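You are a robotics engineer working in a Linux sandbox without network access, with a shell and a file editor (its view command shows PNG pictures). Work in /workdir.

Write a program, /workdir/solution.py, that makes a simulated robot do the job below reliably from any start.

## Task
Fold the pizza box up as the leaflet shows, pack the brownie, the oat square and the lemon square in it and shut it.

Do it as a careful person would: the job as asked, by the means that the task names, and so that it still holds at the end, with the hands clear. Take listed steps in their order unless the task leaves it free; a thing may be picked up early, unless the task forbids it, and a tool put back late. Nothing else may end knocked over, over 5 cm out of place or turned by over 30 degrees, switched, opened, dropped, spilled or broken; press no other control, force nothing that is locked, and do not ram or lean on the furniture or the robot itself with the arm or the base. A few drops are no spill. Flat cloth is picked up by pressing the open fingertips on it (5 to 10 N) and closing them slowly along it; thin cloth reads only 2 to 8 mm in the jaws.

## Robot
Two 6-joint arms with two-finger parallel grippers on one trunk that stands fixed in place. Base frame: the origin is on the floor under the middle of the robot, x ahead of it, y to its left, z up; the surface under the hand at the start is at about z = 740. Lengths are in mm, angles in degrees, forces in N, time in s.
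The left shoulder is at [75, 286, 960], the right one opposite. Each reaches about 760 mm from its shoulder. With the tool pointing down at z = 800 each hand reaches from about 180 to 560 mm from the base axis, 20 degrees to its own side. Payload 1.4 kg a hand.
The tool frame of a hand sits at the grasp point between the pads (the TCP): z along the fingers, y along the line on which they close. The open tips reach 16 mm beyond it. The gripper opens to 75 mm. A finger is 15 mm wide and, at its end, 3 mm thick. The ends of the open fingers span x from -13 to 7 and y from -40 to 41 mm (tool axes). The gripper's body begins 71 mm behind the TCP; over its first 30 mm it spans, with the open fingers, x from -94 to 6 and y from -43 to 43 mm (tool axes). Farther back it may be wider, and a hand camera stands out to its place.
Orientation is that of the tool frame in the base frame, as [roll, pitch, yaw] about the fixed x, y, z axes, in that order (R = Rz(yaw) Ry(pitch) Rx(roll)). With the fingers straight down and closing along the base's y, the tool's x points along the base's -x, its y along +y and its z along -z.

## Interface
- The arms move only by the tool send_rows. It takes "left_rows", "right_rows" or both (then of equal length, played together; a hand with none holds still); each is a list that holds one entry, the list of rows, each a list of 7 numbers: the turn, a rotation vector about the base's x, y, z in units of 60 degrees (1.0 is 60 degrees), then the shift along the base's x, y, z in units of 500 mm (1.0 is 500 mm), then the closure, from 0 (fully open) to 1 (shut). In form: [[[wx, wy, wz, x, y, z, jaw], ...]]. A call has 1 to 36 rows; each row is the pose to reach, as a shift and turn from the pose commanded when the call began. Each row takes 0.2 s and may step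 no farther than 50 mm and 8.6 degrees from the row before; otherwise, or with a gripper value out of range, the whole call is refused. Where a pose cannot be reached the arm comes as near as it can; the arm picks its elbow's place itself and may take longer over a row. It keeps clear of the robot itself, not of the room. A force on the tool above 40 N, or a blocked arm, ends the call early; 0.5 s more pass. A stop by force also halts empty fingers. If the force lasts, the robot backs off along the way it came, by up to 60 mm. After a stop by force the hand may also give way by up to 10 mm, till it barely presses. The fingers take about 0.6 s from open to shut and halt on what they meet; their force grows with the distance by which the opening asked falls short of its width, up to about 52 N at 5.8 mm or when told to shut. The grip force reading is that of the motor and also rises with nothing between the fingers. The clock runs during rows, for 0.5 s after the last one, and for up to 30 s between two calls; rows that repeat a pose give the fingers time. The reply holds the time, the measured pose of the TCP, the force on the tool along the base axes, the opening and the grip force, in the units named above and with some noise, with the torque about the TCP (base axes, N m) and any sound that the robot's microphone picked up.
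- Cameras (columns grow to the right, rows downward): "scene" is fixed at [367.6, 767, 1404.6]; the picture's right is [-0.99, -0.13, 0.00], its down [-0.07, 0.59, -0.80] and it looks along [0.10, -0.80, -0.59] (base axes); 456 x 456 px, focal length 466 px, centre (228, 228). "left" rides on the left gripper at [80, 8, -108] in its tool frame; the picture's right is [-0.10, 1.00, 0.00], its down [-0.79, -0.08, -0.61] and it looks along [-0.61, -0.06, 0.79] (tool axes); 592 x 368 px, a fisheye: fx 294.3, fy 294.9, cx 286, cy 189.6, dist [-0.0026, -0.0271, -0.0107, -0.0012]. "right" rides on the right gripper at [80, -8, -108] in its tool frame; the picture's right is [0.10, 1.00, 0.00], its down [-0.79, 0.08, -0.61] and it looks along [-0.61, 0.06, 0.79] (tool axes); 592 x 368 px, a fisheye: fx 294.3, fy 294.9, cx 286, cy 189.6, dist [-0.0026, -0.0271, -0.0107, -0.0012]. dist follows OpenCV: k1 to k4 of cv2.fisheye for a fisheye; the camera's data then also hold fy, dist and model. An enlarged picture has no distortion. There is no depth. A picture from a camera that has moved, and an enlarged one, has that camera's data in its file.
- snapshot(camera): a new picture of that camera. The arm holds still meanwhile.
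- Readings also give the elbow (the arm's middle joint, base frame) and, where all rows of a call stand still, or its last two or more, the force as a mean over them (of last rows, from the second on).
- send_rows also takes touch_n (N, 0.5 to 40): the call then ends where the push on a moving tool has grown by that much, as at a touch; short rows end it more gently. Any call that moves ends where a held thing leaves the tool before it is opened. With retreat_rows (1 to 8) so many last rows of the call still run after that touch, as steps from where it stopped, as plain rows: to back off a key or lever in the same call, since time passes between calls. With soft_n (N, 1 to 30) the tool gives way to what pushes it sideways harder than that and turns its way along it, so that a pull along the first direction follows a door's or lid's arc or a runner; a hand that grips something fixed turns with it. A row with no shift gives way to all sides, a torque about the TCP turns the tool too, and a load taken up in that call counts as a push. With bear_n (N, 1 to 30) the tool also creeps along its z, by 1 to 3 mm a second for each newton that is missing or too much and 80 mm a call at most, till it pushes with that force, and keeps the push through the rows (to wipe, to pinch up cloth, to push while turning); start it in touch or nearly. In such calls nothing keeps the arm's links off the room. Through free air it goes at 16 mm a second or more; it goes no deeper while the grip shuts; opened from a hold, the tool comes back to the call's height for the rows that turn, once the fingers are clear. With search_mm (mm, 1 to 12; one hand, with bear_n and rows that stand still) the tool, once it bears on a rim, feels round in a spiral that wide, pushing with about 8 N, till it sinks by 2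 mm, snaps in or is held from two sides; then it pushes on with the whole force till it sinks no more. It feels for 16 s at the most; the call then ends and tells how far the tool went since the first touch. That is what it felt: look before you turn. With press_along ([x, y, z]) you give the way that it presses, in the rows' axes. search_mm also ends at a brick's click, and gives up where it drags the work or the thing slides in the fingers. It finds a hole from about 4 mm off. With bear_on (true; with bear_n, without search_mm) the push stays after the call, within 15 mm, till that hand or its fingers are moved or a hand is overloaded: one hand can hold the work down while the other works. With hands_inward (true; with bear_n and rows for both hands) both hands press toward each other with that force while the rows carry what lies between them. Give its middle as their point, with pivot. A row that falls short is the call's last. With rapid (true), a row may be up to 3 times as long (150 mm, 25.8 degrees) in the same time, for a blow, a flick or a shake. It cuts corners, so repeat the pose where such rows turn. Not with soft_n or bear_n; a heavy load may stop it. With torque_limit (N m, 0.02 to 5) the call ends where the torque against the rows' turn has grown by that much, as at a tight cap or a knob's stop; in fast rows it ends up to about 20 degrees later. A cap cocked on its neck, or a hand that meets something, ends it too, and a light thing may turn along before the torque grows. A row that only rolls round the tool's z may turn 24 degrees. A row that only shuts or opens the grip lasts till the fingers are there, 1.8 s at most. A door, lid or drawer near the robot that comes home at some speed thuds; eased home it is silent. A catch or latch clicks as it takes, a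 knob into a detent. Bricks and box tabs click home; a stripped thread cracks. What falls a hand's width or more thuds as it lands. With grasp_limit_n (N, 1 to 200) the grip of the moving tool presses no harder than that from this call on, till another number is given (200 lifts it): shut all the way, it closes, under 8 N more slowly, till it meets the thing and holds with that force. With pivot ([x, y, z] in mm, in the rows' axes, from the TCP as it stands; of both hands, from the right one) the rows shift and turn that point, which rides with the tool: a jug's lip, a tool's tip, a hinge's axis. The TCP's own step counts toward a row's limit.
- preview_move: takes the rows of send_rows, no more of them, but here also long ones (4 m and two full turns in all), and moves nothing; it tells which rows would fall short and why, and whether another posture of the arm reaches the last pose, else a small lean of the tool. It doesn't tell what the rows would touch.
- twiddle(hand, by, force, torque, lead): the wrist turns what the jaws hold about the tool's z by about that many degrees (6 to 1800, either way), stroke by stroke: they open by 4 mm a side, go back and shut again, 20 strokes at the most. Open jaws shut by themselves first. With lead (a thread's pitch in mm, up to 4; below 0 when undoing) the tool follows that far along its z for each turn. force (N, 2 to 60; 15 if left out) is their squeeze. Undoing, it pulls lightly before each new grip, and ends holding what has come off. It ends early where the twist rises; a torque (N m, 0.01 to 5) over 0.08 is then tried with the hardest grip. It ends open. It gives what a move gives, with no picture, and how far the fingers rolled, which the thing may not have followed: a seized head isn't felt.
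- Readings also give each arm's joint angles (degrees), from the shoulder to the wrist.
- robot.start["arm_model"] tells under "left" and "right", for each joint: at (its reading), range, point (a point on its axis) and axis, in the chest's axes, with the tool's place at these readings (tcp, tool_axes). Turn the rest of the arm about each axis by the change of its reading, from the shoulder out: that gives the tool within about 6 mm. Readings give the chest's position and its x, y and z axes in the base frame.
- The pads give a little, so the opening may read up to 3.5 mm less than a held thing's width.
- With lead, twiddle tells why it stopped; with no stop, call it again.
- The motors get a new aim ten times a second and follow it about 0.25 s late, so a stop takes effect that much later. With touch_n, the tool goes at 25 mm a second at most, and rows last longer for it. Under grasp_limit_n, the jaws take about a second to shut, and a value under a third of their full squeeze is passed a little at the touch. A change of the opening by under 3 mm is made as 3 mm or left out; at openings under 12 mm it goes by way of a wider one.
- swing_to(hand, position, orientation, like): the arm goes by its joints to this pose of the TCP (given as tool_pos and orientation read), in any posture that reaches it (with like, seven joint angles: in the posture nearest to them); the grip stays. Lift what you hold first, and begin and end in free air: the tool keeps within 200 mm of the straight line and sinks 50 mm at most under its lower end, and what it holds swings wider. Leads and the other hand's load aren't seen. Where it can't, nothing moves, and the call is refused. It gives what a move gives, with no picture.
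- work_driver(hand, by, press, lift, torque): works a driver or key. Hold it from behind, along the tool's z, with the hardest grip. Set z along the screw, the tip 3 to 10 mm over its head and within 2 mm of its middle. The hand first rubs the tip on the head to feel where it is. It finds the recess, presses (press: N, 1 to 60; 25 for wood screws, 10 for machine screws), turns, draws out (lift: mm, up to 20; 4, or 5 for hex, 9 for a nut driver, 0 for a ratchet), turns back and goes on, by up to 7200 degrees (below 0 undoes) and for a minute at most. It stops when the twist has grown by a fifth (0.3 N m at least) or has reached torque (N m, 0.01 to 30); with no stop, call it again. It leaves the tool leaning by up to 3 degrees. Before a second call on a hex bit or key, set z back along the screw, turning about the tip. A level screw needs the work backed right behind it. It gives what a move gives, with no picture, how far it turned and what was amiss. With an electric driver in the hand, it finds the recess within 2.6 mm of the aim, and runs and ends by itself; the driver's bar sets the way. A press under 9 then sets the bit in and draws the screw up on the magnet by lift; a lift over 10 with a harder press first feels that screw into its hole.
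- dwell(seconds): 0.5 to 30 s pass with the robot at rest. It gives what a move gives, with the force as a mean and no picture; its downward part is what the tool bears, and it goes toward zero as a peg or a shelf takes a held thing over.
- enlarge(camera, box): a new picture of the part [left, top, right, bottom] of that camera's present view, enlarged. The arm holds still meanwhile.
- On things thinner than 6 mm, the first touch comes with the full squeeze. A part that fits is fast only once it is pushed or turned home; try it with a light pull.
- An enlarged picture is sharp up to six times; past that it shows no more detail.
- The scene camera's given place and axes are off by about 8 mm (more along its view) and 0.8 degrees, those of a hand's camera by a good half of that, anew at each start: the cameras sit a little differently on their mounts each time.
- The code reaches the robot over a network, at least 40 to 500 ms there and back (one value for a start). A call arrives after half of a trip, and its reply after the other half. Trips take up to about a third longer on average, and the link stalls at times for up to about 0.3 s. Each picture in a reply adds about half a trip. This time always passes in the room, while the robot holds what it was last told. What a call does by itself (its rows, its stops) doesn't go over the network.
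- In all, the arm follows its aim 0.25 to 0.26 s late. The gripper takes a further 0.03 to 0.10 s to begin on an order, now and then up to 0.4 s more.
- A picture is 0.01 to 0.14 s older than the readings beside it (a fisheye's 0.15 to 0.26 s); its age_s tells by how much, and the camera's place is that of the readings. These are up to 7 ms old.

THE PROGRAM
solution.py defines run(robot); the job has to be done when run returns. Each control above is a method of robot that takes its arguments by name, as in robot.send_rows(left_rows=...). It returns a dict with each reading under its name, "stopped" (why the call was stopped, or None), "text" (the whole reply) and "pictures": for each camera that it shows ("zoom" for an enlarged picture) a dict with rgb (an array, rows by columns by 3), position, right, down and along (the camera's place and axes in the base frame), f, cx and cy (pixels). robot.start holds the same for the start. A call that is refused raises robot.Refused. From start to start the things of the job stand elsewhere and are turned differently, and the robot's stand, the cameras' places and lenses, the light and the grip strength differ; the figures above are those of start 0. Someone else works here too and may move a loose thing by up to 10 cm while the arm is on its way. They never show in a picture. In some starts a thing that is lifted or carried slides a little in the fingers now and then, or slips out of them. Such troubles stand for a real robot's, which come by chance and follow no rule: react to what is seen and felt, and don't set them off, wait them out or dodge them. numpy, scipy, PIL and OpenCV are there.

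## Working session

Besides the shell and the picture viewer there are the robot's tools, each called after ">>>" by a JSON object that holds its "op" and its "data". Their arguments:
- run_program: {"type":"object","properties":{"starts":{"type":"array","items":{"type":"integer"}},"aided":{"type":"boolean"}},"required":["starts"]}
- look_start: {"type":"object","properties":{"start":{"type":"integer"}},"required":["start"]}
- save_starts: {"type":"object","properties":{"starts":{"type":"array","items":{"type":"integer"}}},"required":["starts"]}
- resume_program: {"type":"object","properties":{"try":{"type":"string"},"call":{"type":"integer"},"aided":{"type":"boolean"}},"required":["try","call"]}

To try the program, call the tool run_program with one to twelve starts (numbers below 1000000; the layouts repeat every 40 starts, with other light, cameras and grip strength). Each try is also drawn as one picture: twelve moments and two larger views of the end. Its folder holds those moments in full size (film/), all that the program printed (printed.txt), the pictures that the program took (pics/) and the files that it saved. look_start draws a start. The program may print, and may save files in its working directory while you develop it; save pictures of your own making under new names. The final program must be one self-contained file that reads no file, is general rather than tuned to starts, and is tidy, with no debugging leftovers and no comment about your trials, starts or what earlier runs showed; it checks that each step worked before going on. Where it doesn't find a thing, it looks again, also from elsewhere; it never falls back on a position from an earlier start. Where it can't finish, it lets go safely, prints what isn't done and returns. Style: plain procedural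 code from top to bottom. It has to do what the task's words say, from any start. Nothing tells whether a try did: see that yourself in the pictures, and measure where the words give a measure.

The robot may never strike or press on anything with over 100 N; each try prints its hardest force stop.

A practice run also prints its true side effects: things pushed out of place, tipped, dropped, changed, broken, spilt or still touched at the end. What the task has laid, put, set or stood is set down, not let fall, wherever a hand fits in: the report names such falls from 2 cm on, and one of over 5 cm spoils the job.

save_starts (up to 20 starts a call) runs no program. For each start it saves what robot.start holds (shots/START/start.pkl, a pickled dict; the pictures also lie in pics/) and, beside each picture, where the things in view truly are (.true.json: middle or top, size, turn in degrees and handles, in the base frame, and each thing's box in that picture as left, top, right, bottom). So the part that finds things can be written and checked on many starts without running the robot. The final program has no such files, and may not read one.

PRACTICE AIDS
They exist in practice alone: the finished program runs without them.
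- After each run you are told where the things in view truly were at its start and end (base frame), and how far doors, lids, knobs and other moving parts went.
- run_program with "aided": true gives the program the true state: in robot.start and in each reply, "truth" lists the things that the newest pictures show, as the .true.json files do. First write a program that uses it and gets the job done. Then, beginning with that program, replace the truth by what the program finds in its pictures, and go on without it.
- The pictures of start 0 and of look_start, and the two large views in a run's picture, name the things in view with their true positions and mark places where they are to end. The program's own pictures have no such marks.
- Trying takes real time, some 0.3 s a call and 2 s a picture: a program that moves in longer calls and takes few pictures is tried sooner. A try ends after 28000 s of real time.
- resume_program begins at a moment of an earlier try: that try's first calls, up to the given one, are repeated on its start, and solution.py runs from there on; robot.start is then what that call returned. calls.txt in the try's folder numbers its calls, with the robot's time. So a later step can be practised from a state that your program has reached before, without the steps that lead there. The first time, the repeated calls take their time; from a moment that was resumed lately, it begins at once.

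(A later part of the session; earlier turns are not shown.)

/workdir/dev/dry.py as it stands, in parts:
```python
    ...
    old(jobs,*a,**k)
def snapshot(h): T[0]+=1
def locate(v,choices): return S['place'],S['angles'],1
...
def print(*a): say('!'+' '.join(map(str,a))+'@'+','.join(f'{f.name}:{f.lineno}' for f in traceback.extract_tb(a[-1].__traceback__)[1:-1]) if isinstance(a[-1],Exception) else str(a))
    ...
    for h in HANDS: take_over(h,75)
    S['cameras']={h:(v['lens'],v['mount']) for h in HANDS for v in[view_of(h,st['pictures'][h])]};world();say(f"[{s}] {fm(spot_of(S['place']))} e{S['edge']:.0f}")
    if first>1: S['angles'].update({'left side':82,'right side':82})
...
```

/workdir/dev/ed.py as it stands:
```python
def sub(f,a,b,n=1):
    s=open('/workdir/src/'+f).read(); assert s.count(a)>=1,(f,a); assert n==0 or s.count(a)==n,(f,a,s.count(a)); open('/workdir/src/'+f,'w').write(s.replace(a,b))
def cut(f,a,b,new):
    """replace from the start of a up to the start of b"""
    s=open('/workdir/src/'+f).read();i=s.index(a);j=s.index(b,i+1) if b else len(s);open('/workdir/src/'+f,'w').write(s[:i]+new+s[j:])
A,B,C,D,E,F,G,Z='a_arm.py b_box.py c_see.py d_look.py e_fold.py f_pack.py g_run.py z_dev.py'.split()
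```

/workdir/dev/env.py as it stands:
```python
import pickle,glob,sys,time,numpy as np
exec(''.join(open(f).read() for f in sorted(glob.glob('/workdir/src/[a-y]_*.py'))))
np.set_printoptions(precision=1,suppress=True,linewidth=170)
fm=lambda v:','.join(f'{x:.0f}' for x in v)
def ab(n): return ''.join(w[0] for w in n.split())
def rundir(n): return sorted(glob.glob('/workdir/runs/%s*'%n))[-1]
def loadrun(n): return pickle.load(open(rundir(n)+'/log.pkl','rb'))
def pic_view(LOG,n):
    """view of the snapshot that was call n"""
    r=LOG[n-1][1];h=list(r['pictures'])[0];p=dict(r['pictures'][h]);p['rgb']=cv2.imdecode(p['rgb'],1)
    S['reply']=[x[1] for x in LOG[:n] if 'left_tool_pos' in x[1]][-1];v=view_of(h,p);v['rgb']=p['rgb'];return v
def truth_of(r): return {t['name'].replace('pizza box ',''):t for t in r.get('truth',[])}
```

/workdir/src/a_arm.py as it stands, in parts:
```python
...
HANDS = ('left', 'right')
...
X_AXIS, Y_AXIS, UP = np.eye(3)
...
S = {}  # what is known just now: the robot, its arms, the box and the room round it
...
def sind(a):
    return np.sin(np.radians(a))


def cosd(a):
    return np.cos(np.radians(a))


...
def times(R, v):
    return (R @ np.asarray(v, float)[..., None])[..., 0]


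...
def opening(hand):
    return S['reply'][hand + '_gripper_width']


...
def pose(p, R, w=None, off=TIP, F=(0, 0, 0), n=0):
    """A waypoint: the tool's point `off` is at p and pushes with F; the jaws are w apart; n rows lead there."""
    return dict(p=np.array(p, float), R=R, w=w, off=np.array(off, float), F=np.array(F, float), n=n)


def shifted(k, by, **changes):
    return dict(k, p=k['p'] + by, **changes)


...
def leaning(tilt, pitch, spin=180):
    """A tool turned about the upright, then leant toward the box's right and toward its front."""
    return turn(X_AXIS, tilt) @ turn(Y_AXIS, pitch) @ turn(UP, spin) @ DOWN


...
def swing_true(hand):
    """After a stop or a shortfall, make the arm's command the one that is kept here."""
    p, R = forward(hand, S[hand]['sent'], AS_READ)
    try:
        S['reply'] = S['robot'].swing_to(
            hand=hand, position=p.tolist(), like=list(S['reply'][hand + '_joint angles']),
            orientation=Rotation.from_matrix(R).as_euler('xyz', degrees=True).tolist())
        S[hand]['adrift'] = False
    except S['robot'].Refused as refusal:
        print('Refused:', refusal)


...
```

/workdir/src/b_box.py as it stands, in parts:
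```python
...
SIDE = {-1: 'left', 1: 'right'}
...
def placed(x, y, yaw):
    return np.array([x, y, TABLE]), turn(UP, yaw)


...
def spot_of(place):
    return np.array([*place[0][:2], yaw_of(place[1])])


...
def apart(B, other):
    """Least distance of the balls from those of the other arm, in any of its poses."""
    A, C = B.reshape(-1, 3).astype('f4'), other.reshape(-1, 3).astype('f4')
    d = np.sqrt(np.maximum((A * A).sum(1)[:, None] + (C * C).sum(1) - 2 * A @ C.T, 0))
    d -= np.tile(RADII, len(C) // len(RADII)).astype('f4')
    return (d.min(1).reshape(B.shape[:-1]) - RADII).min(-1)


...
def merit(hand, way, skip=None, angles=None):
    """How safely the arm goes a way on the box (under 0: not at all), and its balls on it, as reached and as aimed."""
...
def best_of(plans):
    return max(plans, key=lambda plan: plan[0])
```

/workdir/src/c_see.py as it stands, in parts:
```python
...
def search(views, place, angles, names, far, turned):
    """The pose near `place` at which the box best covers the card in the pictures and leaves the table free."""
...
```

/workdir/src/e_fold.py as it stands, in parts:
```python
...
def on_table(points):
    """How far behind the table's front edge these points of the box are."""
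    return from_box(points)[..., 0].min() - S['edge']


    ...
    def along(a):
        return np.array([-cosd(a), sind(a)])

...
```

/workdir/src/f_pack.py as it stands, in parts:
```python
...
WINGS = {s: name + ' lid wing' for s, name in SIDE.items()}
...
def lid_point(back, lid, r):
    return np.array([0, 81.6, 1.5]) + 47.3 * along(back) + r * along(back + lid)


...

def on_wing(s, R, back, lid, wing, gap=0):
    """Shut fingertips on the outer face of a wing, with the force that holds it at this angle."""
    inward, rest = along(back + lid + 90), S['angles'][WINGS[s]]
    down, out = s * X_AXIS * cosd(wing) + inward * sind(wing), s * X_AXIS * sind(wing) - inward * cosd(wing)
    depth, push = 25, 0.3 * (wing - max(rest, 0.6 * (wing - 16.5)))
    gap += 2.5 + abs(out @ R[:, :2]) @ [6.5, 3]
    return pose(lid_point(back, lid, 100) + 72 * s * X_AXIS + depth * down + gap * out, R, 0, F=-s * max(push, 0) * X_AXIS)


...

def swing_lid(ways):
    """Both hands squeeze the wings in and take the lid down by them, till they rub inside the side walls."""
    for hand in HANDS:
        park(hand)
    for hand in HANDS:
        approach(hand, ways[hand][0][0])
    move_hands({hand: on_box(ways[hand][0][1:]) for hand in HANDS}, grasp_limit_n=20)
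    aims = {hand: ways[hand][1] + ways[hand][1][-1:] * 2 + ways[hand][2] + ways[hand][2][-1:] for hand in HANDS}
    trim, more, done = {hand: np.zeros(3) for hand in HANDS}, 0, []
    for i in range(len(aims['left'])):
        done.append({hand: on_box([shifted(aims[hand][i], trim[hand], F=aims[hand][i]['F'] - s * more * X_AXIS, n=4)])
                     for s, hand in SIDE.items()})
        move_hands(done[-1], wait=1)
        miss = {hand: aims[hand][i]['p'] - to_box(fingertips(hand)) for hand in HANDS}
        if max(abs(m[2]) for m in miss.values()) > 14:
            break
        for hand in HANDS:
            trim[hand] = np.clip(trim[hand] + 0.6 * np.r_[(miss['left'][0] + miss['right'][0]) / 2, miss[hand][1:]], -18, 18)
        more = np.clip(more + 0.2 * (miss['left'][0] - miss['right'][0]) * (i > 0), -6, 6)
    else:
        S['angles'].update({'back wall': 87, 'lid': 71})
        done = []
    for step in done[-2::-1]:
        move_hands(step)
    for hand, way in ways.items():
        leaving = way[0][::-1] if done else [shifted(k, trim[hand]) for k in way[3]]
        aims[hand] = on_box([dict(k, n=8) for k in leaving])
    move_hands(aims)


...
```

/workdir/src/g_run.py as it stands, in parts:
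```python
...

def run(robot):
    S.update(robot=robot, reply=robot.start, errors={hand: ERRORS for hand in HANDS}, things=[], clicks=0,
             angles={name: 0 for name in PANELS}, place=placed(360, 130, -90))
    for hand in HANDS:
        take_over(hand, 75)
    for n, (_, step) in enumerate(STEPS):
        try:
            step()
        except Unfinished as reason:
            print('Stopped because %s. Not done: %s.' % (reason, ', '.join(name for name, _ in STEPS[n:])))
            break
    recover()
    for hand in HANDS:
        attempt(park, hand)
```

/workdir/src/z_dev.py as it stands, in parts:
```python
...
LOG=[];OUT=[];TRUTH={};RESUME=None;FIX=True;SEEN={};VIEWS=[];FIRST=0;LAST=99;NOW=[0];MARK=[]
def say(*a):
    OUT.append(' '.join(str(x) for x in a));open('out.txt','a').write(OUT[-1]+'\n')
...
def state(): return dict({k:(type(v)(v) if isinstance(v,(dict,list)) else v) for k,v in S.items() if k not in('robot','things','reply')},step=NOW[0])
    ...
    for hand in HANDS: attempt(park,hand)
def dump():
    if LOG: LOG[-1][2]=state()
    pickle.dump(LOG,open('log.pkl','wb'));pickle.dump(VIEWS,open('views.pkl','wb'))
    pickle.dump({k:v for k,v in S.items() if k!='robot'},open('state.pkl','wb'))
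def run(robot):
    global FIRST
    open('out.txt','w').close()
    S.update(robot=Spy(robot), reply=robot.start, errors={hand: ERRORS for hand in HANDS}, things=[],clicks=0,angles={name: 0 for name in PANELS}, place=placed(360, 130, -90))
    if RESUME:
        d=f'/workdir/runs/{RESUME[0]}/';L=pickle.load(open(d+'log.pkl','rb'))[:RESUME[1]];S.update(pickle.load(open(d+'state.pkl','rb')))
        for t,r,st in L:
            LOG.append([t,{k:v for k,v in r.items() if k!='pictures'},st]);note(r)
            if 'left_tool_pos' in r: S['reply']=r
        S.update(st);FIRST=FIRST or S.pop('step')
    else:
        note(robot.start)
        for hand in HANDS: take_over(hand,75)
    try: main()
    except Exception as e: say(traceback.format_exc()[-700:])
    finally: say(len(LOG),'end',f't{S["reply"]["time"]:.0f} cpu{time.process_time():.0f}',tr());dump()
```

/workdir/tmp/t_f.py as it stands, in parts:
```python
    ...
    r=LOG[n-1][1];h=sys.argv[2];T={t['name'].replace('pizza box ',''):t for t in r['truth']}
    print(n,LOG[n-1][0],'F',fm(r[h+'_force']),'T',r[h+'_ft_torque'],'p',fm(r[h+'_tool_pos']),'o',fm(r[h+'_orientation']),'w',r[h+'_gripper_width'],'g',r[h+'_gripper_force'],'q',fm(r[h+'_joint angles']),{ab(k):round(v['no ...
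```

```bash
cd /workdir; cp -r src tmp/src_ctx8
cat dev/ed.py; python3 - <<'E'
exec(open('dev/ed.py').read())
cut(F,"def on_wing(","def swing_lid(",'''def on_wing(s, tilt, lean, back, lid, wing, gap=0):
    """Shut fingers against a wing's edge or outer face, with the force that holds it at this angle."""
    depth = 37.8 * sind(min(wing, 90)) - 16
    by_edge, by_tip = 37.8 * cosd(wing) + 6 - 16 * np.tan(np.radians(lean)), depth * cosd(wing) / sind(wing) + 4.5
    push = 8.3 * max(wing - S['angles'][WINGS[s]], 0) / np.interp(by_tip - by_edge, [-2, 2], [depth + 16, depth])
    tip = lid_point(back, lid, 108) + depth * along(back + lid + 90) + s * (72 + max(by_edge, by_tip) + gap) * X_AXIS
    return pose(tip, leaning(tilt, s * lean, 90), 0, F=-s * push * X_AXIS)


def wing_way(s, first, last):
    """Come to a wing, squeeze it in, swing the lid down by it and leave. `first` and `last` are tilt and lean."""
    back, lid, rest = (S['angles'][name] for name in ('back wall', 'lid', WINGS[s]))
    beside = on_wing(s, 38, 18, back, lid, rest, 14)
    squeezing = [on_wing(s, *np.array([38, 18]) * (1 - t) + t * np.array(first), back, lid, wing)
                 for t, wing in ((0, rest), (0, (rest + 76) / 2), (0, 76), (0.3, 85), (0.65, 92), (1, 97))]
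    totals, path = np.linspace(back + lid, 161, 13)[1:], ([46, 66, 88, 112, 132, 146, 161], [40, 52, 60, 72, 82, 86, 87])
    backs = np.interp(totals, *path) + (back - np.interp(back + lid, *path)) * np.linspace(0.8, 0, 12) ** 2
    swinging = [on_wing(s, *turned, a, total - a, 97) for turned, a, total in zip(np.linspace(first, last, 12), backs, totals)]
    last = dict(swinging[-1], F=np.zeros(3))
    return ([shifted(beside, [12 * s, -25, 35]), beside], squeezing, swinging,
            [shifted(last, [8 * s, 0, 2]), shifted(last, [30 * s, 0, 45])])


def plan_wings():
    options = {hand: [] for hand in HANDS}
    for (s, hand), first, last in product(SIDE.items(), product((20, 35), (50, 42)), product((0, -15, 15), (50, 40))):
        ways = wing_way(s, first, last)
        score, B = merit(hand, sum(ways, [])[::2])
        options[hand].append((min(score, 30) - (100 - first[1] - last[1]) / 4 - abs(last[0]) / 8, B, ways))
    (a, A, left), (b, B, right) = best_of(options['left']), best_of(options['right'])
    gap = min(apart(A[i], B[i]).min() for i in (2, 4, 7, 9)) - 10 if min(a, b) > 0 else 0
    return min(a, b, gap, on_table([0, -48, 0])), {'left': left, 'right': right}


''')
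sub(F,"more = np.clip(more + 0.2 * (miss['left'][0] - miss['right'][0]) * (i > 0), -6, 6)","more = np.clip(more + 0.15 * (miss['left'][0] - miss['right'][0]) * (i > 2), -4, 5)")
sub(F,"S['angles'].update({'back wall': 87, 'lid': 71})","S['angles'].update({'back wall': 87, 'lid': 74})")
sub(Z,"""    if RESUME:
""","""    global RESUME
    if robot.start['time']>0:
        import glob,os
        for d in sorted(glob.glob('/workdir/runs/*/times.pkl'))[::-1]:
            hit=[i+1 for i,k in enumerate(pickle.load(open(d,'rb'))) if k==stamp(robot.start)]
            if hit: RESUME=(d.split('/')[-2],hit[0]);break
        say('resume',RESUME)
    if RESUME:
""")
sub(Z,"def dump():\n","""def stamp(r): return (r.get('time'),tuple(r.get('left_tool_pos',())),tuple(r.get('right_tool_pos',())))
def dump():
    pickle.dump([stamp(x[1]) for x in LOG],open('times.pkl','wb'))
""")
E
python3 - <<'E'
import pickle,glob
def stamp(r): return (r.get('time'),tuple(r.get('left_tool_pos',())),tuple(r.get('right_tool_pos',())))
for d in sorted(glob.glob('/workdir/runs/059_*')):
    L=pickle.load(open(d+'/log.pkl','rb'));pickle.dump([stamp(x[1]) for x in L],open(d+'/times.pkl','wb'))
    print(d,len(L))
print(L[-1][1]['time'],L[-1][1]['left_tool_pos'],type(L[-1][1]['left_tool_pos']))
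E
cat > tmp/t_w.py <<'E'
exec(open('/workdir/dev/env.py').read())
st=pickle.load(open(rundir('059_start6')+'/state.pkl','rb'));S.update(st)
L=loadrun('059_start6');S.update(L[489][2]);S['reply']=[x[1] for x in L[:490] if 'left_tool_pos' in x[1]][-1]
print(fm(spot_of(S['place'])),plan_wings()[0])
S['things']=[]
for y in (0,60,120,180):
    o=[]
    for x in (260,280,300,320,340,360,380):
        S['place']=placed(x,y,-90);o.append(plan_wings()[0])
    print(y,fm(o))
E
python3 tmp/t_w.py
```

```text
def sub(f,a,b,n=1):
    s=open('/workdir/src/'+f).read(); assert s.count(a)>=1,(f,a); assert n==0 or s.count(a)==n,(f,a,s.count(a)); open('/workdir/src/'+f,'w').write(s.replace(a,b))
def cut(f,a,b,new):
    """replace from the start of a up to the start of b"""
    s=open('/workdir/src/'+f).read();i=s.index(a);j=s.index(b,i+1) if b else len(s);open('/workdir/src/'+f,'w').write(s[:i]+new+s[j:])
A,B,C,D,E,F,G,Z='a_arm.py b_box.py c_see.py d_look.py e_fold.py f_pack.py g_run.py z_dev.py'.split()
/workdir/runs/059_start0 329
/workdir/runs/059_start13 236
/workdir/runs/059_start24 560
/workdir/runs/059_start27 334
/workdir/runs/059_start34 225
/workdir/runs/059_start39 274
/workdir/runs/059_start6 820
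/workdir/runs/059_start9 376
317,143,-77 24.984039306640625
0 28,28,28,25,19,12,5
60 28,28,28,27,21,14,8
120 26,28,28,28,23,18,13
180 24,28,28,30,28,24,20Traceback (most recent call last):
  File "<stdin>", line 6, in <module>
KeyError: 'time'
```

```bash
cd /workdir; python3 - <<'E'
exec(open('dev/ed.py').read())
sub(Z,"if robot.start['time']>0:","if robot.start.get('time',1)>0:")
sub(Z,"def stamp(r): return (r.get('time'),tuple(r.get('left_tool_pos',())),tuple(r.get('right_tool_pos',())))","def stamp(r): return (r['time'],tuple(r['left_tool_pos']),tuple(r['right_tool_pos'])) if 'time' in r else r.get('stamp') or tuple(np.r_[[np.r_[p['position'],p['along']] for p in r.get('pictures',{}).values()]].ravel().round(4))")
sub(Z,"LOG.append([t,{k:v for k,v in r.items() if k!='pictures'},st])","LOG.append([t,dict({k:v for k,v in r.items() if k!='pictures'},stamp=stamp(r)),st])")
sub(Z,"    global RESUME\n","")
sub(Z,"def run(robot):\n    global FIRST","def run(robot):\n    global FIRST,RESUME")
import pickle,glob,numpy as np
def stamp(r): return (r['time'],tuple(r['left_tool_pos']),tuple(r['right_tool_pos'])) if 'time' in r else r.get('stamp') or tuple(np.r_[[np.r_[p['position'],p['along']] for p in r.get('pictures',{}).values()]].ravel().round(4))
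for d in sorted(glob.glob('/workdir/runs/059_*')):
    L=pickle.load(open(d+'/log.pkl','rb'));pickle.dump([stamp(x[1]) for x in L],open(d+'/times.pkl','wb'))
print([ (x[1].keys(),stamp(x[1])) for x in L if x[0]=='snapshot'][0])
E
for s in 0 9 6 24 27; do echo "[$s]"; grep -n "plan_roll\|plan_tip" runs/059_start$s/out.txt | head -4 | tr '\n' ' '; done; awk -v a=120 -v b=160 '{n=($1=="!!")?$2:$1} n>=a&&n<=b' runs/059_start9/out.txt | cut -c1-150 | head -5; sed -n 488,492p runs/059_start6/calls.txt | cut -c1-100
```

```text
(dict_keys(['stopped', 'text', 'taken', 'truth', 'pictures']), (np.float64(176.4), np.float64(46.8), np.float64(961.4), np.float64(0.7497), np.float64(0.0813), np.float64(-0.6568)))
[0]
172:230 => plan_tip 179:238 => plan_roll 192:253 => plan_roll 203:266 => plan_roll [9]
177:233 => plan_tip 184:241 => plan_roll 203:262 => plan_roll 215:278 => plan_roll [6]
182:244 => plan_tip 189:252 => plan_roll [24]
215:277 => plan_tip 222:285 => plan_roll 241:307 => plan_roll 254:320 => plan_roll [27]
218:283 => plan_tip 225:291 => plan_roll 236:304 => plan_roll 268:    attempt(roll_over, *arrange(ideal, plan_roll)) 120   . l 74,15,3 e3,-3,-1 F0,2,-15 w57.7 | 445,193,-73 rs15
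121   . l 74,15,3 e5,0,-2 F0,2,-16 w58.5 | 445,193,-73 
122   . l 75,15,3 e5,1,-1 F-2,2,-16 w43.7 | 445,191,-72 
123   . l 74,15,3 e3,0,-2 F-2,2,-12 w41.3 | 445,191,-72 rs63
124   . l 74,15,3 e4,-2,-2 F0,2,-16 w57.7 | 445,191,-73 rs28
488 1230.4 s send_rows
489 1233.3 s send_rows
490 1233.3 s snapshot
491 1238.0 s send_rows
492 1240.8 s send_rows
```

```bash
cd /workdir; p(){ echo "[$1]"; awk -v a=$2 -v b=$3 '{n=($1=="!!")?$2:$1} n>=a&&n<=b' runs/059_start$1/out.txt | grep -v glance | cut -c1-150; }; p 0 238 252; p 9 241 252; p 6 252 268; p 24 285 299; python3 - <<'E'
import pickle
for s,c in ((0,238),(9,241),(6,252),(24,285),(27,291)):
    L=pickle.load(open(f'/workdir/runs/059_start{s}/log.pkl','rb'));T={}
    for x in L[:c]: T.update({t['name'].replace('pizza box ',''):t for t in x[1].get('truth',[])})
    print(s,{''.join(w[0] for w in n.split()):round(t['now']) for n,t in T.items() if 'now' in t and ('front' in n or 'side' in n or 'wall' in n)})
E
```

```text
[0]
238 look l q0.81 d-1,-0,1 fw13/18 wt4/1 iw5/0 | 429,130,-100 
238 => plan_roll
238 planned left score 30 n1 cpu5 t582 429,127,-99
242   . r 35,30,3 e-3,-1,4 F-2,1,-17 w0.0 | 429,130,-100 
245   . l -35,-44,51 e3,6,10 F1,2,-11 w62.0 | 429,130,-100 fw95 iw19 lfe120 ls78 rfe120 rs78 wt54
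246   . l -35,-73,17 e3,29,39 F8,7,-28 w10.2 | 429,130,-100 fw93 iw22 lfe121 ls82 rs83 wt62
247   . l -35,-73,17 e4,25,37 F8,7,-28 w0.0 | 430,130,-100 iw19 ls84 rfe122 rs84 wt68
248   . r 33,31,73 e-0,0,-2 F1,0,1 w0.0 | 430,130,-100 
248 PRINT Setback: the inner wall is not down
249   . l -32,-77,89 e-1,-2,2 F-1,-0,0 w0.0 | 439,130,-101 fw62 iw12 lfe88 ls81 rfe86 rs82 wt40
250   . r 33,31,134 e0,1,-8 F2,-1,3 w0.0 | 439,130,-101 
[9]
241 look l q0.74 d-0,-1,0 fw14/18 wt4/1 iw4/0 | 450,215,-77 
241 => plan_roll
241 drag 452,205,-77 -> 385,180,-90
244   . l -82,0,28 e0,0,-1 F1,0,-6 w2.0 | 451,214,-77 ls79
245   . l -71,-52,28 e1,1,0 F1,0,-4 w2.0 | 386,189,-89 
246   . l -81,-50,82 e1,-0,-0 F-1,0,4 w30.0 | 385,189,-89 
248 look l q0.88 d-2,1,-1  | 385,189,-89 
248 planned right score 20 n3 cpu7 t612 385,181,-90
251   . l 20,50,3 e-1,1,-0 F2,2,-22 w0.0 | 385,189,-89 
[6]
252 look l q0.87 d-1,2,-0 fw18/18 wt0/1 iw0/0 | 378,182,-69 
252 => plan_roll
252 planned right score 30 n1 cpu2 t641 378,182,-69
255   . l -35,10,3 e-1,3,2 F2,-0,-24 w0.0 | 378,182,-69 bw0
258   . r 35,-44,51 e-3,2,-4 F1,-1,-4 w62.7 | 378,182,-69 fw91 iw46 lfe96 ls85 rfe96 wt59
259   . r 35,-73,17 e6,2,-7 F-1,-0,-3 w8.6 | 378,182,-70 iw112 lfe90 ls88 rfe90 rs88 wt68
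260   . r 35,-73,17 e6,1,-8 F-1,-0,-3 w9.1 | 378,182,-70 
261   . l -34,10,73 e0,-0,0 F0,0,1 w0.0 | 378,182,-70 
!! 263 heard: click, click
263   . l -48,-75,52 e-4,2,-2 F1,-0,-32 w0.0 | 377,181,-70 iw98 wt82
264   . l -48,-75,102 e-1,2,1 F-1,0,1 w0.0 | 377,181,-70 
266   . r 32,-77,89 e1,-0,-2 F2,-1,4 w35.1 | 377,181,-70 
268 look r q0.79 d-4,1,-0 fw89/90 wt88/81 iw92/98 | 377,181,-70 
268 ===== creasing the lid's wings and flap cpu90
268 => plan_flap lid flap
268 drag 374,180,-70 -> 255,180,-90
[24]
285 look r q0.79 d-1,3,-0 fw13/18 wt4/0 iw4/0 | 358,84,-97 
285 => plan_roll
285 drag 361,90,-98 -> 400,130,-90
289   . l -81,0,28 e2,-3,3 F1,-0,-6 w2.0 | 358,82,-97 
290   . l -125,22,28 e5,-5,2 F-1,0,-1 w2.0 | 395,120,-90 
291   . l -135,21,82 e2,-0,-1 F-2,1,6 w29.9 | 395,120,-90 
293 look l q0.88 d-2,-0,0  | 395,120,-90 
293 planned right score 16 n3 cpu10 t749 396,123,-90
296   . l 0,30,3 e3,0,9 F1,-1,-23 w0.0 | 395,120,-90 
!! 299 right hand out of reach, approached as far as the arm can: row 2 (row 2: the arm would meet the robot's body; short by 7.0 mm and 0.0 degrees)
299   . r 35,-44,51 e27,-97,-46 F21,-6,23 w70.0 | 395,120,-90 
0 {'lfe': 87, 'fw': 18, 'wt': 1, 'iw': 0, 'ls': 81, 'rfe': 85, 'rs': 76, 'bw': 0}
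9 {'fw': 18, 'wt': 1, 'iw': 0, 'lfe': 86, 'ls': 82, 'rfe': 88, 'rs': 77, 'bw': 0}
6 {'bw': 0, 'ls': 79, 'rs': 85, 'fw': 18, 'lfe': 86, 'wt': 1, 'iw': 0, 'rfe': 88}
24 {'rfe': 88, 'fw': 18, 'wt': 0, 'iw': 0, 'rs': 83, 'lfe': 86, 'ls': 79, 'bw': 0}
27 {'rs': 84, 'rfe': 86, 'fw': 17, 'bw': 0, 'ls': 80, 'lfe': 85, 'wt': 1, 'iw': 0}
```

```bash
cd /workdir; p(){ echo "[$1]"; awk -v a=$2 -v b=$3 '{n=($1=="!!")?$2:$1} n>=a&&n<=b' runs/059_start$1/out.txt | grep -v glance | cut -c1-150; }; p 0 253 264;p 27 296 304; p 24 300 305; python3 - <<'E'
import re,glob
for d in sorted(glob.glob('/workdir/runs/059_*')):
    o=[];on=0
    for l in open(d+'/out.txt'):
        if '===== folding the ears' in l: break
        m=re.search(r'look.* ([lr]s)(-?\d+)/(-?\d+)',l)
        if m: o.append(m[1][0]+m[2]+'/'+m[3])
        m=re.search(r'\|.*[lr]s(1\d\d)',l)
        if m: o.append('^'+m[1])
        if l.startswith('!!'): o.append('!'+('F' if 'force' in l else l.split()[2]))
    print(d[-2:],' '.join(o))
E
```

```text
[0]
253 look BAD l q0.77 d2,1,0 fw51/52 wt20/39 iw30/12 | 449,123,-101 fw52 wt39
253 => plan_roll
253 planned right score 30 n1 cpu3 t633 450,120,-101
256   . l -35,30,3 e-4,7,1 F1,1,-20 w0.0 | 446,121,-100 
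259   . r 35,-59,78 e12,14,-12 F1,-1,2 w62.0 | 446,121,-100 
!! 260 stopped in row 15 (right hand): the held thing left the tool; the commanded pose is now the measured one
260 PRINT Setback: stopped in row 15 (right hand): the held thing left the tool; the commanded pose is now the measured one
261   . l -37,32,73 e12,44,54 F3,4,-20 w0.0 | 444,122,-102 fw89 iw7 rfe91 rs64 wt9
262   . r 58,-83,82 e0,1,-4 F2,-0,4 w28.3 | 456,116,-100 t1 fw57 iw9 rfe75 wt23
[27]
297   . r 35,-44,51 e-2,4,1 F0,-0,-6 w62.4 | 373,161,-68 fw91 iw26 lfe105 ls86 rfe104 rs86 wt66
!! 298 stopped in row 12 (right hand): the held thing left the tool; the commanded pose is now the measured one
298 PRINT Setback: stopped in row 12 (right hand): the held thing left the tool; the commanded pose is now the measured one
299   . l -35,13,73 e25,5,44 F2,0,-16 w0.0 | 375,161,-68 iw114 lfe90 ls88 rfe90 rs88 wt61
300   . r 35,-73,84 e2,-6,-4 F2,-0,4 w33.0 | 361,148,-68 t13 fw87 iw98 wt50
304 look BAD l q0.77 d2,-1,-0 fw48/50 wt22/32 iw29/62 | 372,161,-71 fw50 iw62 lfe86 ls84 rfe86 rs84 wt32
304 => plan_roll
304 drag 375,163,-71 -> 385,210,-78
[24]
!! 300 right hand out of reach, approached as far as the arm can: row 1 (row 1: the arm would meet the robot's body; short by 15.0 mm and 2.0 degrees)
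300 PRINT Setback: an arm fell short
301   . l 1,30,73 e3,-1,-1 F-1,-0,2 w0.0 | 395,120,-90 
!! 302 right hand out of reach, approached as far as the arm can: row 1 (row 1: the arm would meet the robot's body; short by 5.0 mm and 1.0 degrees) 
303   . r 36,-159,92 e-0,0,1 F2,-1,4 w75.0 | 395,120,-90 
t0 l7/8 l38/38 ^108 l56/57 ^136 l73/74 ^141 l81/80 r-2/3 !F r46/38 ^102 r51/52 ^111 r57/57 !stopped r71/71 ^145 r81/81
13 l39/37 !F l45/44 ^112 l57/56 ^140 l75/75 ^146 l83/83 r9/11 r41/42 !F r69/46 !F r46/46 !F r53/47 ^114 r58/58 ^139 r75/75 ^148 r83/83
24 l12/10 l41/40 ^108 l58/57 ^137 l75/74 ^146 l83/82 r0/0 r6/4 r34/35 !F r38/35 !F r38/35 !F r61/40 ^113 r61/59 ^139 r77/75 ^146 r83/83
27 l11/8 !F l17/16 !F l18/17 l41/40 ^107 l55/54 ^139 l75/75 ^147 l82/83 r0/3 r35/35 !F r39/36 ^110 r57/56 ^140 r76/75 ^147 r84/83
34 l39/37 l42/40 ^107 l55/54 ^136 l75/74 !F l81/74 ^146 l83/83 r36/35 ^108 r55/55 ^136 r73/74 !F r74/74 ^145 r82/82
39 l10/9 l40/38 ^110 l56/56 ^138 l76/76 ^145 l83/83 r35/34 ^102 r53/51 ^139 r77/76
t6 l13/10 l37/36 ^105 l54/53 ^136 l74/74 ^146 l82/82 r35/35 r41/38 ^111 r58/57 ^140 r76/76 ^149 r84/84
t9 l2/0 l11/10 l38/37 ^103 l53/52 ^133 l72/72 ^145 l82/82 r10/9 r39/37 ^106 r55/53 ^139 r76/75 ^144 r80/82
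```

```bash
cd /workdir; python3 - <<'E'
exec(open('dev/env.py').read())
import re
for s in (0,13,24,27,34,6):
    L=loadrun('059_start%d'%s)
    for i,x in enumerate(L):
        t=x[1].get('stopped')
        if t and 'force' in t:
            h='left' if 'left' in t else 'right';r=x[1];p=L[i-1][1]
            T=truth_of(r)
            print(s,i+1,t[11:95].replace('the force on the tool','F').replace(' hand',''),fm(r[h+'_tool_pos']),'q',fm(r[h+'_joint angles']),'w',r[h+'_gripper_width'],r[h+'_gripper_force'])
E
grep -B7 -A2 -m1 "^!!.*force" runs/059_start24/out.txt | cut -c1-250
```

```text
0 119 row 2 (left): F passed its limit at 40 N (the readings are  447,16,791 q 24,41,0,123,-34,67,73 w 55.4 0.0
13 75 row 20 (left): F passed its limit at 40 N (the readings are 342,198,774 q 30,46,0,97,55,116,28 w 43.8 0.1
13 135 row 21 (left): F passed its limit at 40 N (the readings are 355,78,772 q 20,38,0,114,16,56,22 w 41.0 0.4
13 142 row 17 (left): F passed its limit at 40 N (the readings are 351,102,770 q 22,38,0,110,27,68,18 w 52.9 0.1
13 149 row 20 (left): F passed its limit at 40 N (the readings are 354,131,774 q 12,40,0,111,28,54,7 w 43.9 0.4
24 134 row 14 (left): F passed its limit at 40 N (the readings are 333,-1,770 q 43,56,0,72,57,82,12 w 64.0 0.0
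24 141 row 16 (left): F passed its limit at 40 N (the readings are 338,9,773 q 39,55,0,75,55,74,8 w 56.8 0.1
24 148 row 19 (left): F passed its limit at 40 N (the readings are 349,27,775 q 33,56,0,75,56,64,0 w 46.9 0.1
24 331 row 16 (left): F passed its limit at 43 N (the readings are 313,166,808 q 8,29,0,119,37,59,14 w 0.0 0.1
27 70 row 7 (left): F passed its limit at 40 N (the readings are  345,325,774 q 11,38,0,113,39,122,13 w 42.1 0.0
27 78 row 5 (left): F passed its limit at 40 N (the readings are  340,334,759 q -7,34,0,116,34,89,-6 w 45.0 0.0
27 145 row 18 (left): F passed its limit at 40 N (the readings are 347,164,768 q 12,34,0,116,27,69,15 w 52.3 0.1
34 86 row 18 (left): F passed its limit at 40 N (the readings are 343,121,773 q 37,52,0,83,64,109,41 w 45.1 0.2
34 129 row 19 (left): F passed its limit at 40 N (the readings are 351,29,775 q 28,38,0,113,11,59,34 w 40.3 1.1
127   . l 74,0,3 e2,-0,4 F-1,-1,-15 w40.7 | 375,52,-121 rs73
128   . l 74,0,3 e2,1,5 F1,-2,-19 w57.6 | 375,52,-121 rs35
129   . l 52,0,62 e-1,-1,1 F1,1,4 w74.6 | 377,53,-121 
131 look l q0.89 d-3,1,-0 rs34/35 | 377,53,-121 
131 => plan_flap right side
131 planned left score 24 n1 cpu1 t312 377,57,-122
133 glance l ok before -3,1,-0 after -3,2,0
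!! 134 stopped in row 14 (left hand): the force on the tool passed its limit at 40 N (the readings are from after the stop); the commanded pose is now the measured one
134 PRINT Setback: stopped in row 14 (left hand): the force on the tool passed its limit at 40 N (the readings are from after the stop); the commanded pose is now the measured one
135   . l 82,-6,84 e-3,4,-4 F-0,0,6 w75.0 | 378,54,-122 
```

```bash
cd /workdir; python3 - <<'E'
exec(open('dev/env.py').read())
for s,a,b in ((24,120,162),(13,128,160)):
    L=loadrun('059_start%d'%s)
    for i in range(a,b):
        r=L[i][1]
        if 'left_force' in r and r['left_tool_pos'][2]<800: print(s,i+1,'F',fm(r['left_force']),'T',r['left_ft_torque'],'w',r['left_gripper_width'],r['left_gripper_force'],'S' if r['stopped'] else '',fm(r['left_tool_pos']),'dt %.1f'%(r['time']-[x[1]['time'] for x in L[:i] if 'time' in x[1]][-1]))
print(L[134][1]['text'][:900])
E
```

```text
24 121 F 1,0,18 T [0.29, -0.27, -0.03] w 58.3 0.3  321,-26,762 dt 1.9
24 122 F 0,-4,18 T [0.18, -0.32, 0.0] w 43.6 10.2  327,-18,762 dt 1.9
24 123 F -2,2,21 T [0.21, -0.39, -0.02] w 42.9 7.1  338,-8,771 dt 2.6
24 124 F 5,1,15 T [0.0, -0.17, -0.1] w 57.9 0.0  334,-13,777 dt 1.5
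24 125 F -2,3,18 T [0.27, -0.38, -0.01] w 59.0 0.5  321,-26,762 dt 2.5
24 126 F -2,-1,17 T [0.19, -0.31, -0.05] w 42.5 10.3  328,-17,762 dt 2.4
24 127 F -6,3,21 T [0.0, -0.63, -0.12] w 40.7 6.0  339,-6,771 dt 2.9
24 128 F 2,2,16 T [-0.05, -0.17, -0.1] w 57.6 0.1  336,-12,778 dt 1.3
24 134 F 1,-3,0 T [0.05, 0.07, 0.06] w 64.0 0.0 S 333,-1,770 dt 3.8
24 141 F 0,-1,0 T [-0.04, 0.07, 0.03] w 56.8 0.1 S 338,9,773 dt 4.3
24 148 F 1,-2,-0 T [-0.02, 0.13, 0.0] w 46.9 0.1 S 349,27,775 dt 4.8
24 155 F -7,-1,21 T [0.01, -0.39, 0.06] w 37.0 0.0  379,56,772 dt 6.0
24 161 F 1,-2,16 T [-0.45, 0.14, 0.07] w 26.2 2.2  387,68,769 dt 6.4
13 129 F -0,-1,13 T [-0.1, -0.05, -0.05] w 57.6 0.1  350,52,775 dt 1.2
13 135 F 1,-1,0 T [-0.05, -0.05, -0.03] w 41.0 0.4 S 355,78,772 dt 5.0
13 142 F 1,-0,2 T [-0.04, 0.02, -0.03] w 52.9 0.1 S 351,102,770 dt 4.3
13 149 F -1,-1,1 T [-0.08, 0.04, 0.02] w 43.9 0.4 S 354,131,774 dt 4.9
13 156 F -1,-5,18 T [0.15, -0.12, -0.02] w 38.8 0.0  359,176,768 dt 5.3
time: 309.0
left_tool_pos: [355.0, 78.2, 772.5]
left_orientation: [-144.2, -0.5, 177.6]
left_force: [1.1, -0.8, 0.3]
left_ft_torque: [-0.05, -0.05, -0.03]
left_gripper_width: 41.0
left_gripper_force: 0.4
left_joint angles: [20.2, 38.2, 0.0, 113.8, 16.0, 56.0, 21.6]
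left_elbow: [232.0, 236.9, 1167.1]
right_tool_pos: [246.8, -328.4, 996.8]
right_orientation: [-179.3, -5.1, 172.9]
right_force: [-0.4, 0.1, 0.6]
right_ft_torque: [0.01, 0.01, -0.06]
right_gripper_width: 75.0
right_gripper_force: 0.0
right_joint angles: [-7.8, -3.9, 0.0, 105.6, 83.3, 90.8, -0.7]
right_elbow: [62.1, -300.2, 1223.1]
left joints allow a turn about the tool's z of: [140.0, -100.0]
chest position: [0.1, 0.0, 960.1]
chest axes: [[1.0, 0.0, 0.0], [0.0, 1.0, 0.0], [0.0, 0.0, 1.0]]
stops so far: 2, the hardest at 40 N
stopped in row 21 (left hand): the force on the tool passed its limit at 40 N (the readings are from af
```

```bash
cd /workdir; python3 - <<'E'
import re
for s in (6,24):
    on=0;o=[]
    for l in open(f'/workdir/runs/059_start{s}/out.txt'):
        if '===== creasing' in l: on=1
        elif '=====' in l: on=0
        if not on: continue
        m=re.search(r'look.* (lf|[lr]lw)(-?\d+)/(-?\d+).*\| (\S+)',l)
        if m: o.append(f'{l.split()[0]}:{m[1]}{m[2]}/{m[3]}@{m[4]}')
        m=re.search(r'\|.*(lf|lw)(1\d\d)',l)
        if m: o.append('^'+m[2])
        if 'planned' in l: o.append(l.split()[2][0]+l.split()[4])
        if ' drag ' in l: o.append('D')
        if l.startswith('!!'): o.append('!'+l.split()[1]+('F' if 'force' in l else 'B' if 'block' in l else l.split()[2]))
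    print(s,' '.join(o))
E
grep -m2 -B4 "^!!.*block" runs/059_start24/out.txt | cut -c1-200;  awk -v a=440 -v b=462 '{n=($1=="!!")?$2:$1} n>=a&&n<=b' runs/059_start24/out.txt | cut -c1-140
```

```text
6 D l24 286:lf8/7@255,181,-90 l24 304:lf42/40@251,182,-90 l24 310:lf44/42@227,182,-90 l24 ^102 316:lf54/52@218,182,-90 D l24 ^137 329:lf75/74@252,185,-90 l24 ^172 335:lf94/94@255,185,-90 l18 345:rlw9/10@255,184,-91 l18 363:rlw40/40@252,185,-90 l18 369:rlw46/45@249,187,-88 l18 ^104 375:rlw55/53@248,187,-87 l18 385:llw10/9@248,189,-87 l18 403:llw42/41@247,191,-87 l18 ^104 409:llw54/53@247,191,-87
24 D l17 355:lf-2/0@229,126,-89 l18 365:lf0/3@231,126,-89 l18 !379B 383:lf19/24@235,127,-90 l15 393:lf33/28@234,125,-89 l18 !396B 400:lf50/48@224,124,-89 l21 !403B 407:lf69/68@205,122,-89 D l13 ^172 420:lf96/95@241,130,-90 l18 !426B 430:rlw-4/0@243,128,-90 l18 440:rlw4/0@244,129,-89 l18 450:rlw4/0@244,127,-90 l18 460:rlw-4/0@245,125,-91 l18 470:rlw-4/0@245,126,-89 l18 !476B 480:rlw-4/0@247,123,-90 l18 !486B 490:rlw-4/0@249,121,-90 l18 500:rlw-4/0@251,118,-92 l18 510:rlw-4/0@252,117,-92 l18 520:rlw-4/0@253,114,-93 l18 530:rlw-4/0@254,111,-94 l18 540:rlw-4/0@255,110,-95 l18 550:rlw-4/0@256,107,-96 l18 560:rlw-4/0@257,105,-97
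375   . l 0,277,3 e2,3,8 F4,6,-18 w33.4 | 232,126,-89 lf56
376   . l 0,277,3 e3,4,7 F-0,0,-10 w50.8 | 233,126,-89 lf21
377   . l 0,277,3 e8,12,8 F-1,-1,-17 w51.5 | 233,126,-89 t1 lf7
378   . l 0,278,3 e8,8,8 F-1,-3,-16 w34.5 | 234,127,-89 t1 l-2
!! 379 stopped in row 23 (left hand): the arm was blocked (hand on something outside); the commanded pose is now the measured one
--
393 look l q0.88 d-2,1,-1 lf33/28 | 234,125,-89 
393 => plan_flap lid flap
393 planned left score 18 n1 cpu1 t999 236,129,-90
395 glance l ok before -2,1,-1 after 1,-0,-0
!! 396 stopped in row 24 (left hand): the arm was blocked (hand on something outside); the commanded pose is now the measured one
440 look l q0.85 d-2,1,-0 rlw4/0 | 244,129,-89 
440 => plan_flap right lid wing
440 planned left score 18 n1 cpu1 t1116 245,133,-90
442 glance l ok before -2,1,-0 after -2,3,-0
443   . l 65,212,3 e-4,2,8 F-2,-0,-17 w50.2 | 243,129,-89 
444   . l 71,212,3 e2,2,8 F-2,0,-19 w39.6 | 244,128,-90 
445   . l 70,212,3 e3,2,8 F-3,1,-19 w39.6 | 244,128,-90 
446   . l 69,212,3 e-4,2,4 F0,-1,-12 w22.4 | 244,127,-90 
447   . l 69,212,3 e4,0,7 F0,1,-16 w50.6 | 244,127,-90 
448   . l 47,212,62 e-0,0,0 F0,-1,3 w75.0 | 244,127,-90 
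450 look l q0.83 d-2,1,0 rlw4/0 | 244,127,-90 
450 => plan_flap right lid wing
450 planned left score 18 n1 cpu1 t1137 246,131,-91
452 glance l ok before -2,1,0 after -0,2,0
453   . l 65,212,3 e-1,2,8 F-3,-0,-17 w50.6 | 244,127,-90 
454   . l 71,212,3 e2,3,7 F-2,0,-18 w39.6 | 245,126,-91 
455   . l 70,212,3 e4,3,7 F-3,0,-18 w39.6 | 245,126,-91 
456   . l 69,212,3 e-4,3,4 F0,-0,-13 w23.3 | 245,125,-91 
457   . l 69,212,3 e3,1,7 F-0,-0,-15 w50.4 | 245,125,-91 
458   . l 47,212,62 e-1,-0,-1 F0,-1,4 w74.8 | 245,125,-91 
460 look l q0.71 d-1,-1,1 rlw-4/0 | 245,125,-91 
460 => plan_flap right lid wing
460 planned left score 18 n1 cpu1 t1159 248,127,-91
462 glance l ok before -1,-1,1 after -0,0,1
```

```bash
cd /workdir; python3 - <<'E'
exec(open('dev/env.py').read())
L=loadrun('059_start24')
ims=[cv2.imdecode(list(L[n-1][1]['pictures'].values())[0]['rgb'],1)[...,::-1] for n in (450,452)]
cv2.imwrite('tmp/a.png',np.hstack(ims))
for n in range(443,448):
    r=L[n-1][1];T=truth_of(r);print(n,fm(r['left_tool_pos']),fm(r['left_orientation']),fm(r['left_joint angles']),r['left_gripper_width'],r['left_gripper_force'],[(ab(k),v['now']) for k,v in T.items() if 'wing' in k])
st=L[444][2];print(st['errors']['left'].round(2))
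E
```

```text
443 454,53,754 173,19,178 35,53,0,81,34,106,33 50.2 0.0 [('rlw', 0.2), ('llw', 0.2)]
444 455,50,753 173,20,178 35,53,0,80,34,107,33 39.6 12.4 [('rlw', 0.5), ('llw', 0.2)]
445 455,50,753 173,20,178 35,53,0,81,34,107,33 39.6 12.0 [('rlw', 0.5), ('llw', 0.2)]
446 456,62,751 -152,15,-167 23,44,0,106,2,76,36 22.4 0.1 [('rlw', 0.2), ('llw', 0.2)]
447 456,49,758 -151,15,-167 24,44,0,104,2,75,37 50.6 0.1 [('rlw', 0.3), ('llw', 0.2)]
[[ -0.4  -0.2   1.1  -6.5  -1.7  -1.1]
 [  0.    0.    0.2   0.    0.2   0. ]
 [  0.    0.    0.    0.1   0.1   0.5]
 [ -0.2  -0.2  -0.9  -0.8  -0.7  -0. ]
 [ -1.9   0.8   5.6   0.1  -0.1  -0. ]
 [-16.6   2.4   2.7   0.4  -1.3   0. ]]
```

View /workdir/tmp/a.png

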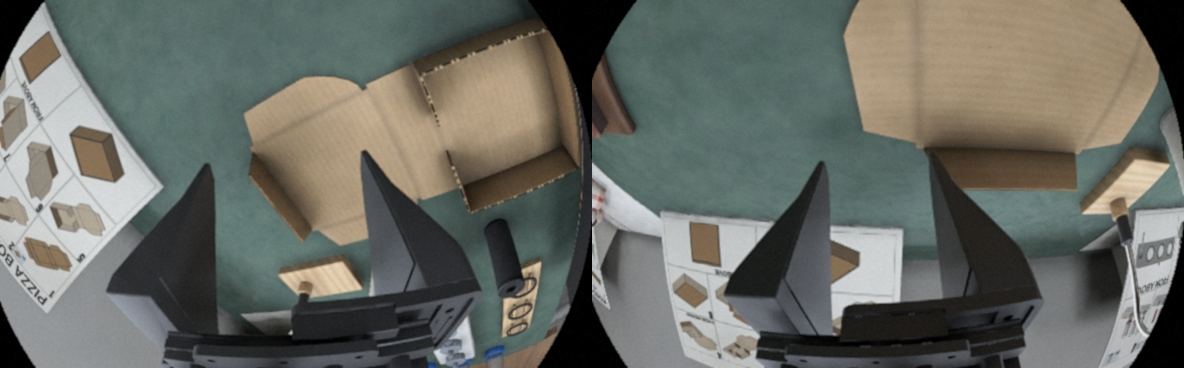

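```bash
cd /workdir; python3 - <<'E'
import re,glob
for d in sorted(glob.glob('/workdir/runs/059_*')):
    lines=open(d+'/out.txt').read().split('\n');o=[]
    for i,l in enumerate(lines):
        if '=> plan_flap' in l:
            name=''.join(w[0] for w in l.split()[3:]);blk=[]
            for m in lines[i+1:]:
                if '=>' in m: break
                if m.split()[1:2]==['.']: blk.append(m)
                if 'planned' in m: blk=[]
            if len(blk)>=5:
                L={'s':45.4,'w':37.8,'f':38.1}[name[-1]]
                w=[float(re.search(r' w([\d.]+)',b)[1])-L for b in blk]
                a=[re.search(r'\|.* '+name+r'(\d+)',b) for b in blk]
                z=re.search(r'e\S+,(-?\d+) F',blk[1])[1]
                o.append(f"{name}[z{z} "+' '.join((f'{x:+.1f}' if x<8 else '.')+(f'>{m[1]}' if m and x<8 else '') for x,m in list(zip(w,a))[1:7])+']')
    print(d[-2:],' '.join(o[:14]))
E
```

```text
t0 ls[z2 +1.4 +1.3 -15.9>8 . .] ls[z2 +0.6 -0.8 -2.0>42 . . -2.2] rs[z-2 +1.6>2 +1.6 -31.0 . .] rs[z-2 +1.8 +1.6>4 -4.1>36 . . -2.0]
13 ls[z2 +3.9 +3.9 +2.2>35 . . +2.2] rs[z2 +3.1 +3.1 -30.5>11 . .] rs[z1 +0.9 -0.6 -2.0>45 . . -2.1]
24 ls[z6 +1.9 +1.9 -28.5>10 . .] ls[z6 +3.0 +1.0 -1.8>44 . . -1.8] rs[z4 +6.1 +3.4 -18.3 . .] rs[z4 +3.7 +1.0 -37.9>4 . .] rs[z4 +5.2 +3.0 -2.1>38 . . -1.8] lf[z7 +0.4 -4.0 -38.1 . .] lf[z8 +2.2 +2.2 -23.4>3 . .] lf[z7 +1.5 +1.5 -2.2>36 . . -1.8] lf[z7 +0.4>10 -2.7 -4.4>61 . .] rlw[z7 +0.7 -0.8 -24.6 . .] rlw[z8 +1.8 +1.8 -15.4 . .] rlw[z7 +1.8 +1.8 -14.5 . .] rlw[z7 +1.8 -0.6 -37.8 . .] rlw[z7 +0.9 +0.9 -37.8 . .]
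27 ls[z3 +6.3 +5.3 -10.8>8 . .] ls[z2 +2.2 +1.7 -4.3>66 . . -5.1] rs[z2 +4.5 +1.9 -31.6>3 . .] rs[z2 +0.9 +0.9 -2.5>36 . . -2.0>10]
34 ls[z3 +3.4 +3.4 +1.6>35 . . +1.6] rs[z2 +2.7 +2.7 +1.2>35 . . -2.1]
39 ls[z1 +4.0 +2.3 -13.4>9 . .] ls[z1 +1.2 +1.2 -1.7>43 . . -1.9] rs[z1 +1.2 +1.2 -1.7>32 . . -2.0]
t6 ls[z1 +2.7 +2.4 -14.5>10 . .] ls[z1 +1.7 +1.7 -3.0>59 . . -3.5] rs[z1 +7.1 +6.3 +3.5>37 . . +4.0] lf[z-1 +6.1 +4.0 -14.2>7 . .] lf[z-0 +1.9 +1.9 -4.8>39 . . -1.7] rlw[z2 +3.5 +2.0 -16.7>10 . .] rlw[z2 +1.5 +1.2 -4.0>46 . . -1.4] llw[z2 +2.8 +2.5 -17.0>9 . .] llw[z2 +1.5 +1.5 -1.9>44 . . -1.7]
t9 ls[z-2 +1.0 +1.0 -20.0 . .] ls[z-2 +2.2 +2.2 -13.4>10 . .] ls[z-2 +1.8 +1.8 -1.7>42 . . -1.7] rs[z-2 +2.6 +2.6 -16.9>9 . .] rs[z-2 +1.8 +1.8 -2.9>41 . . -1.7]
```

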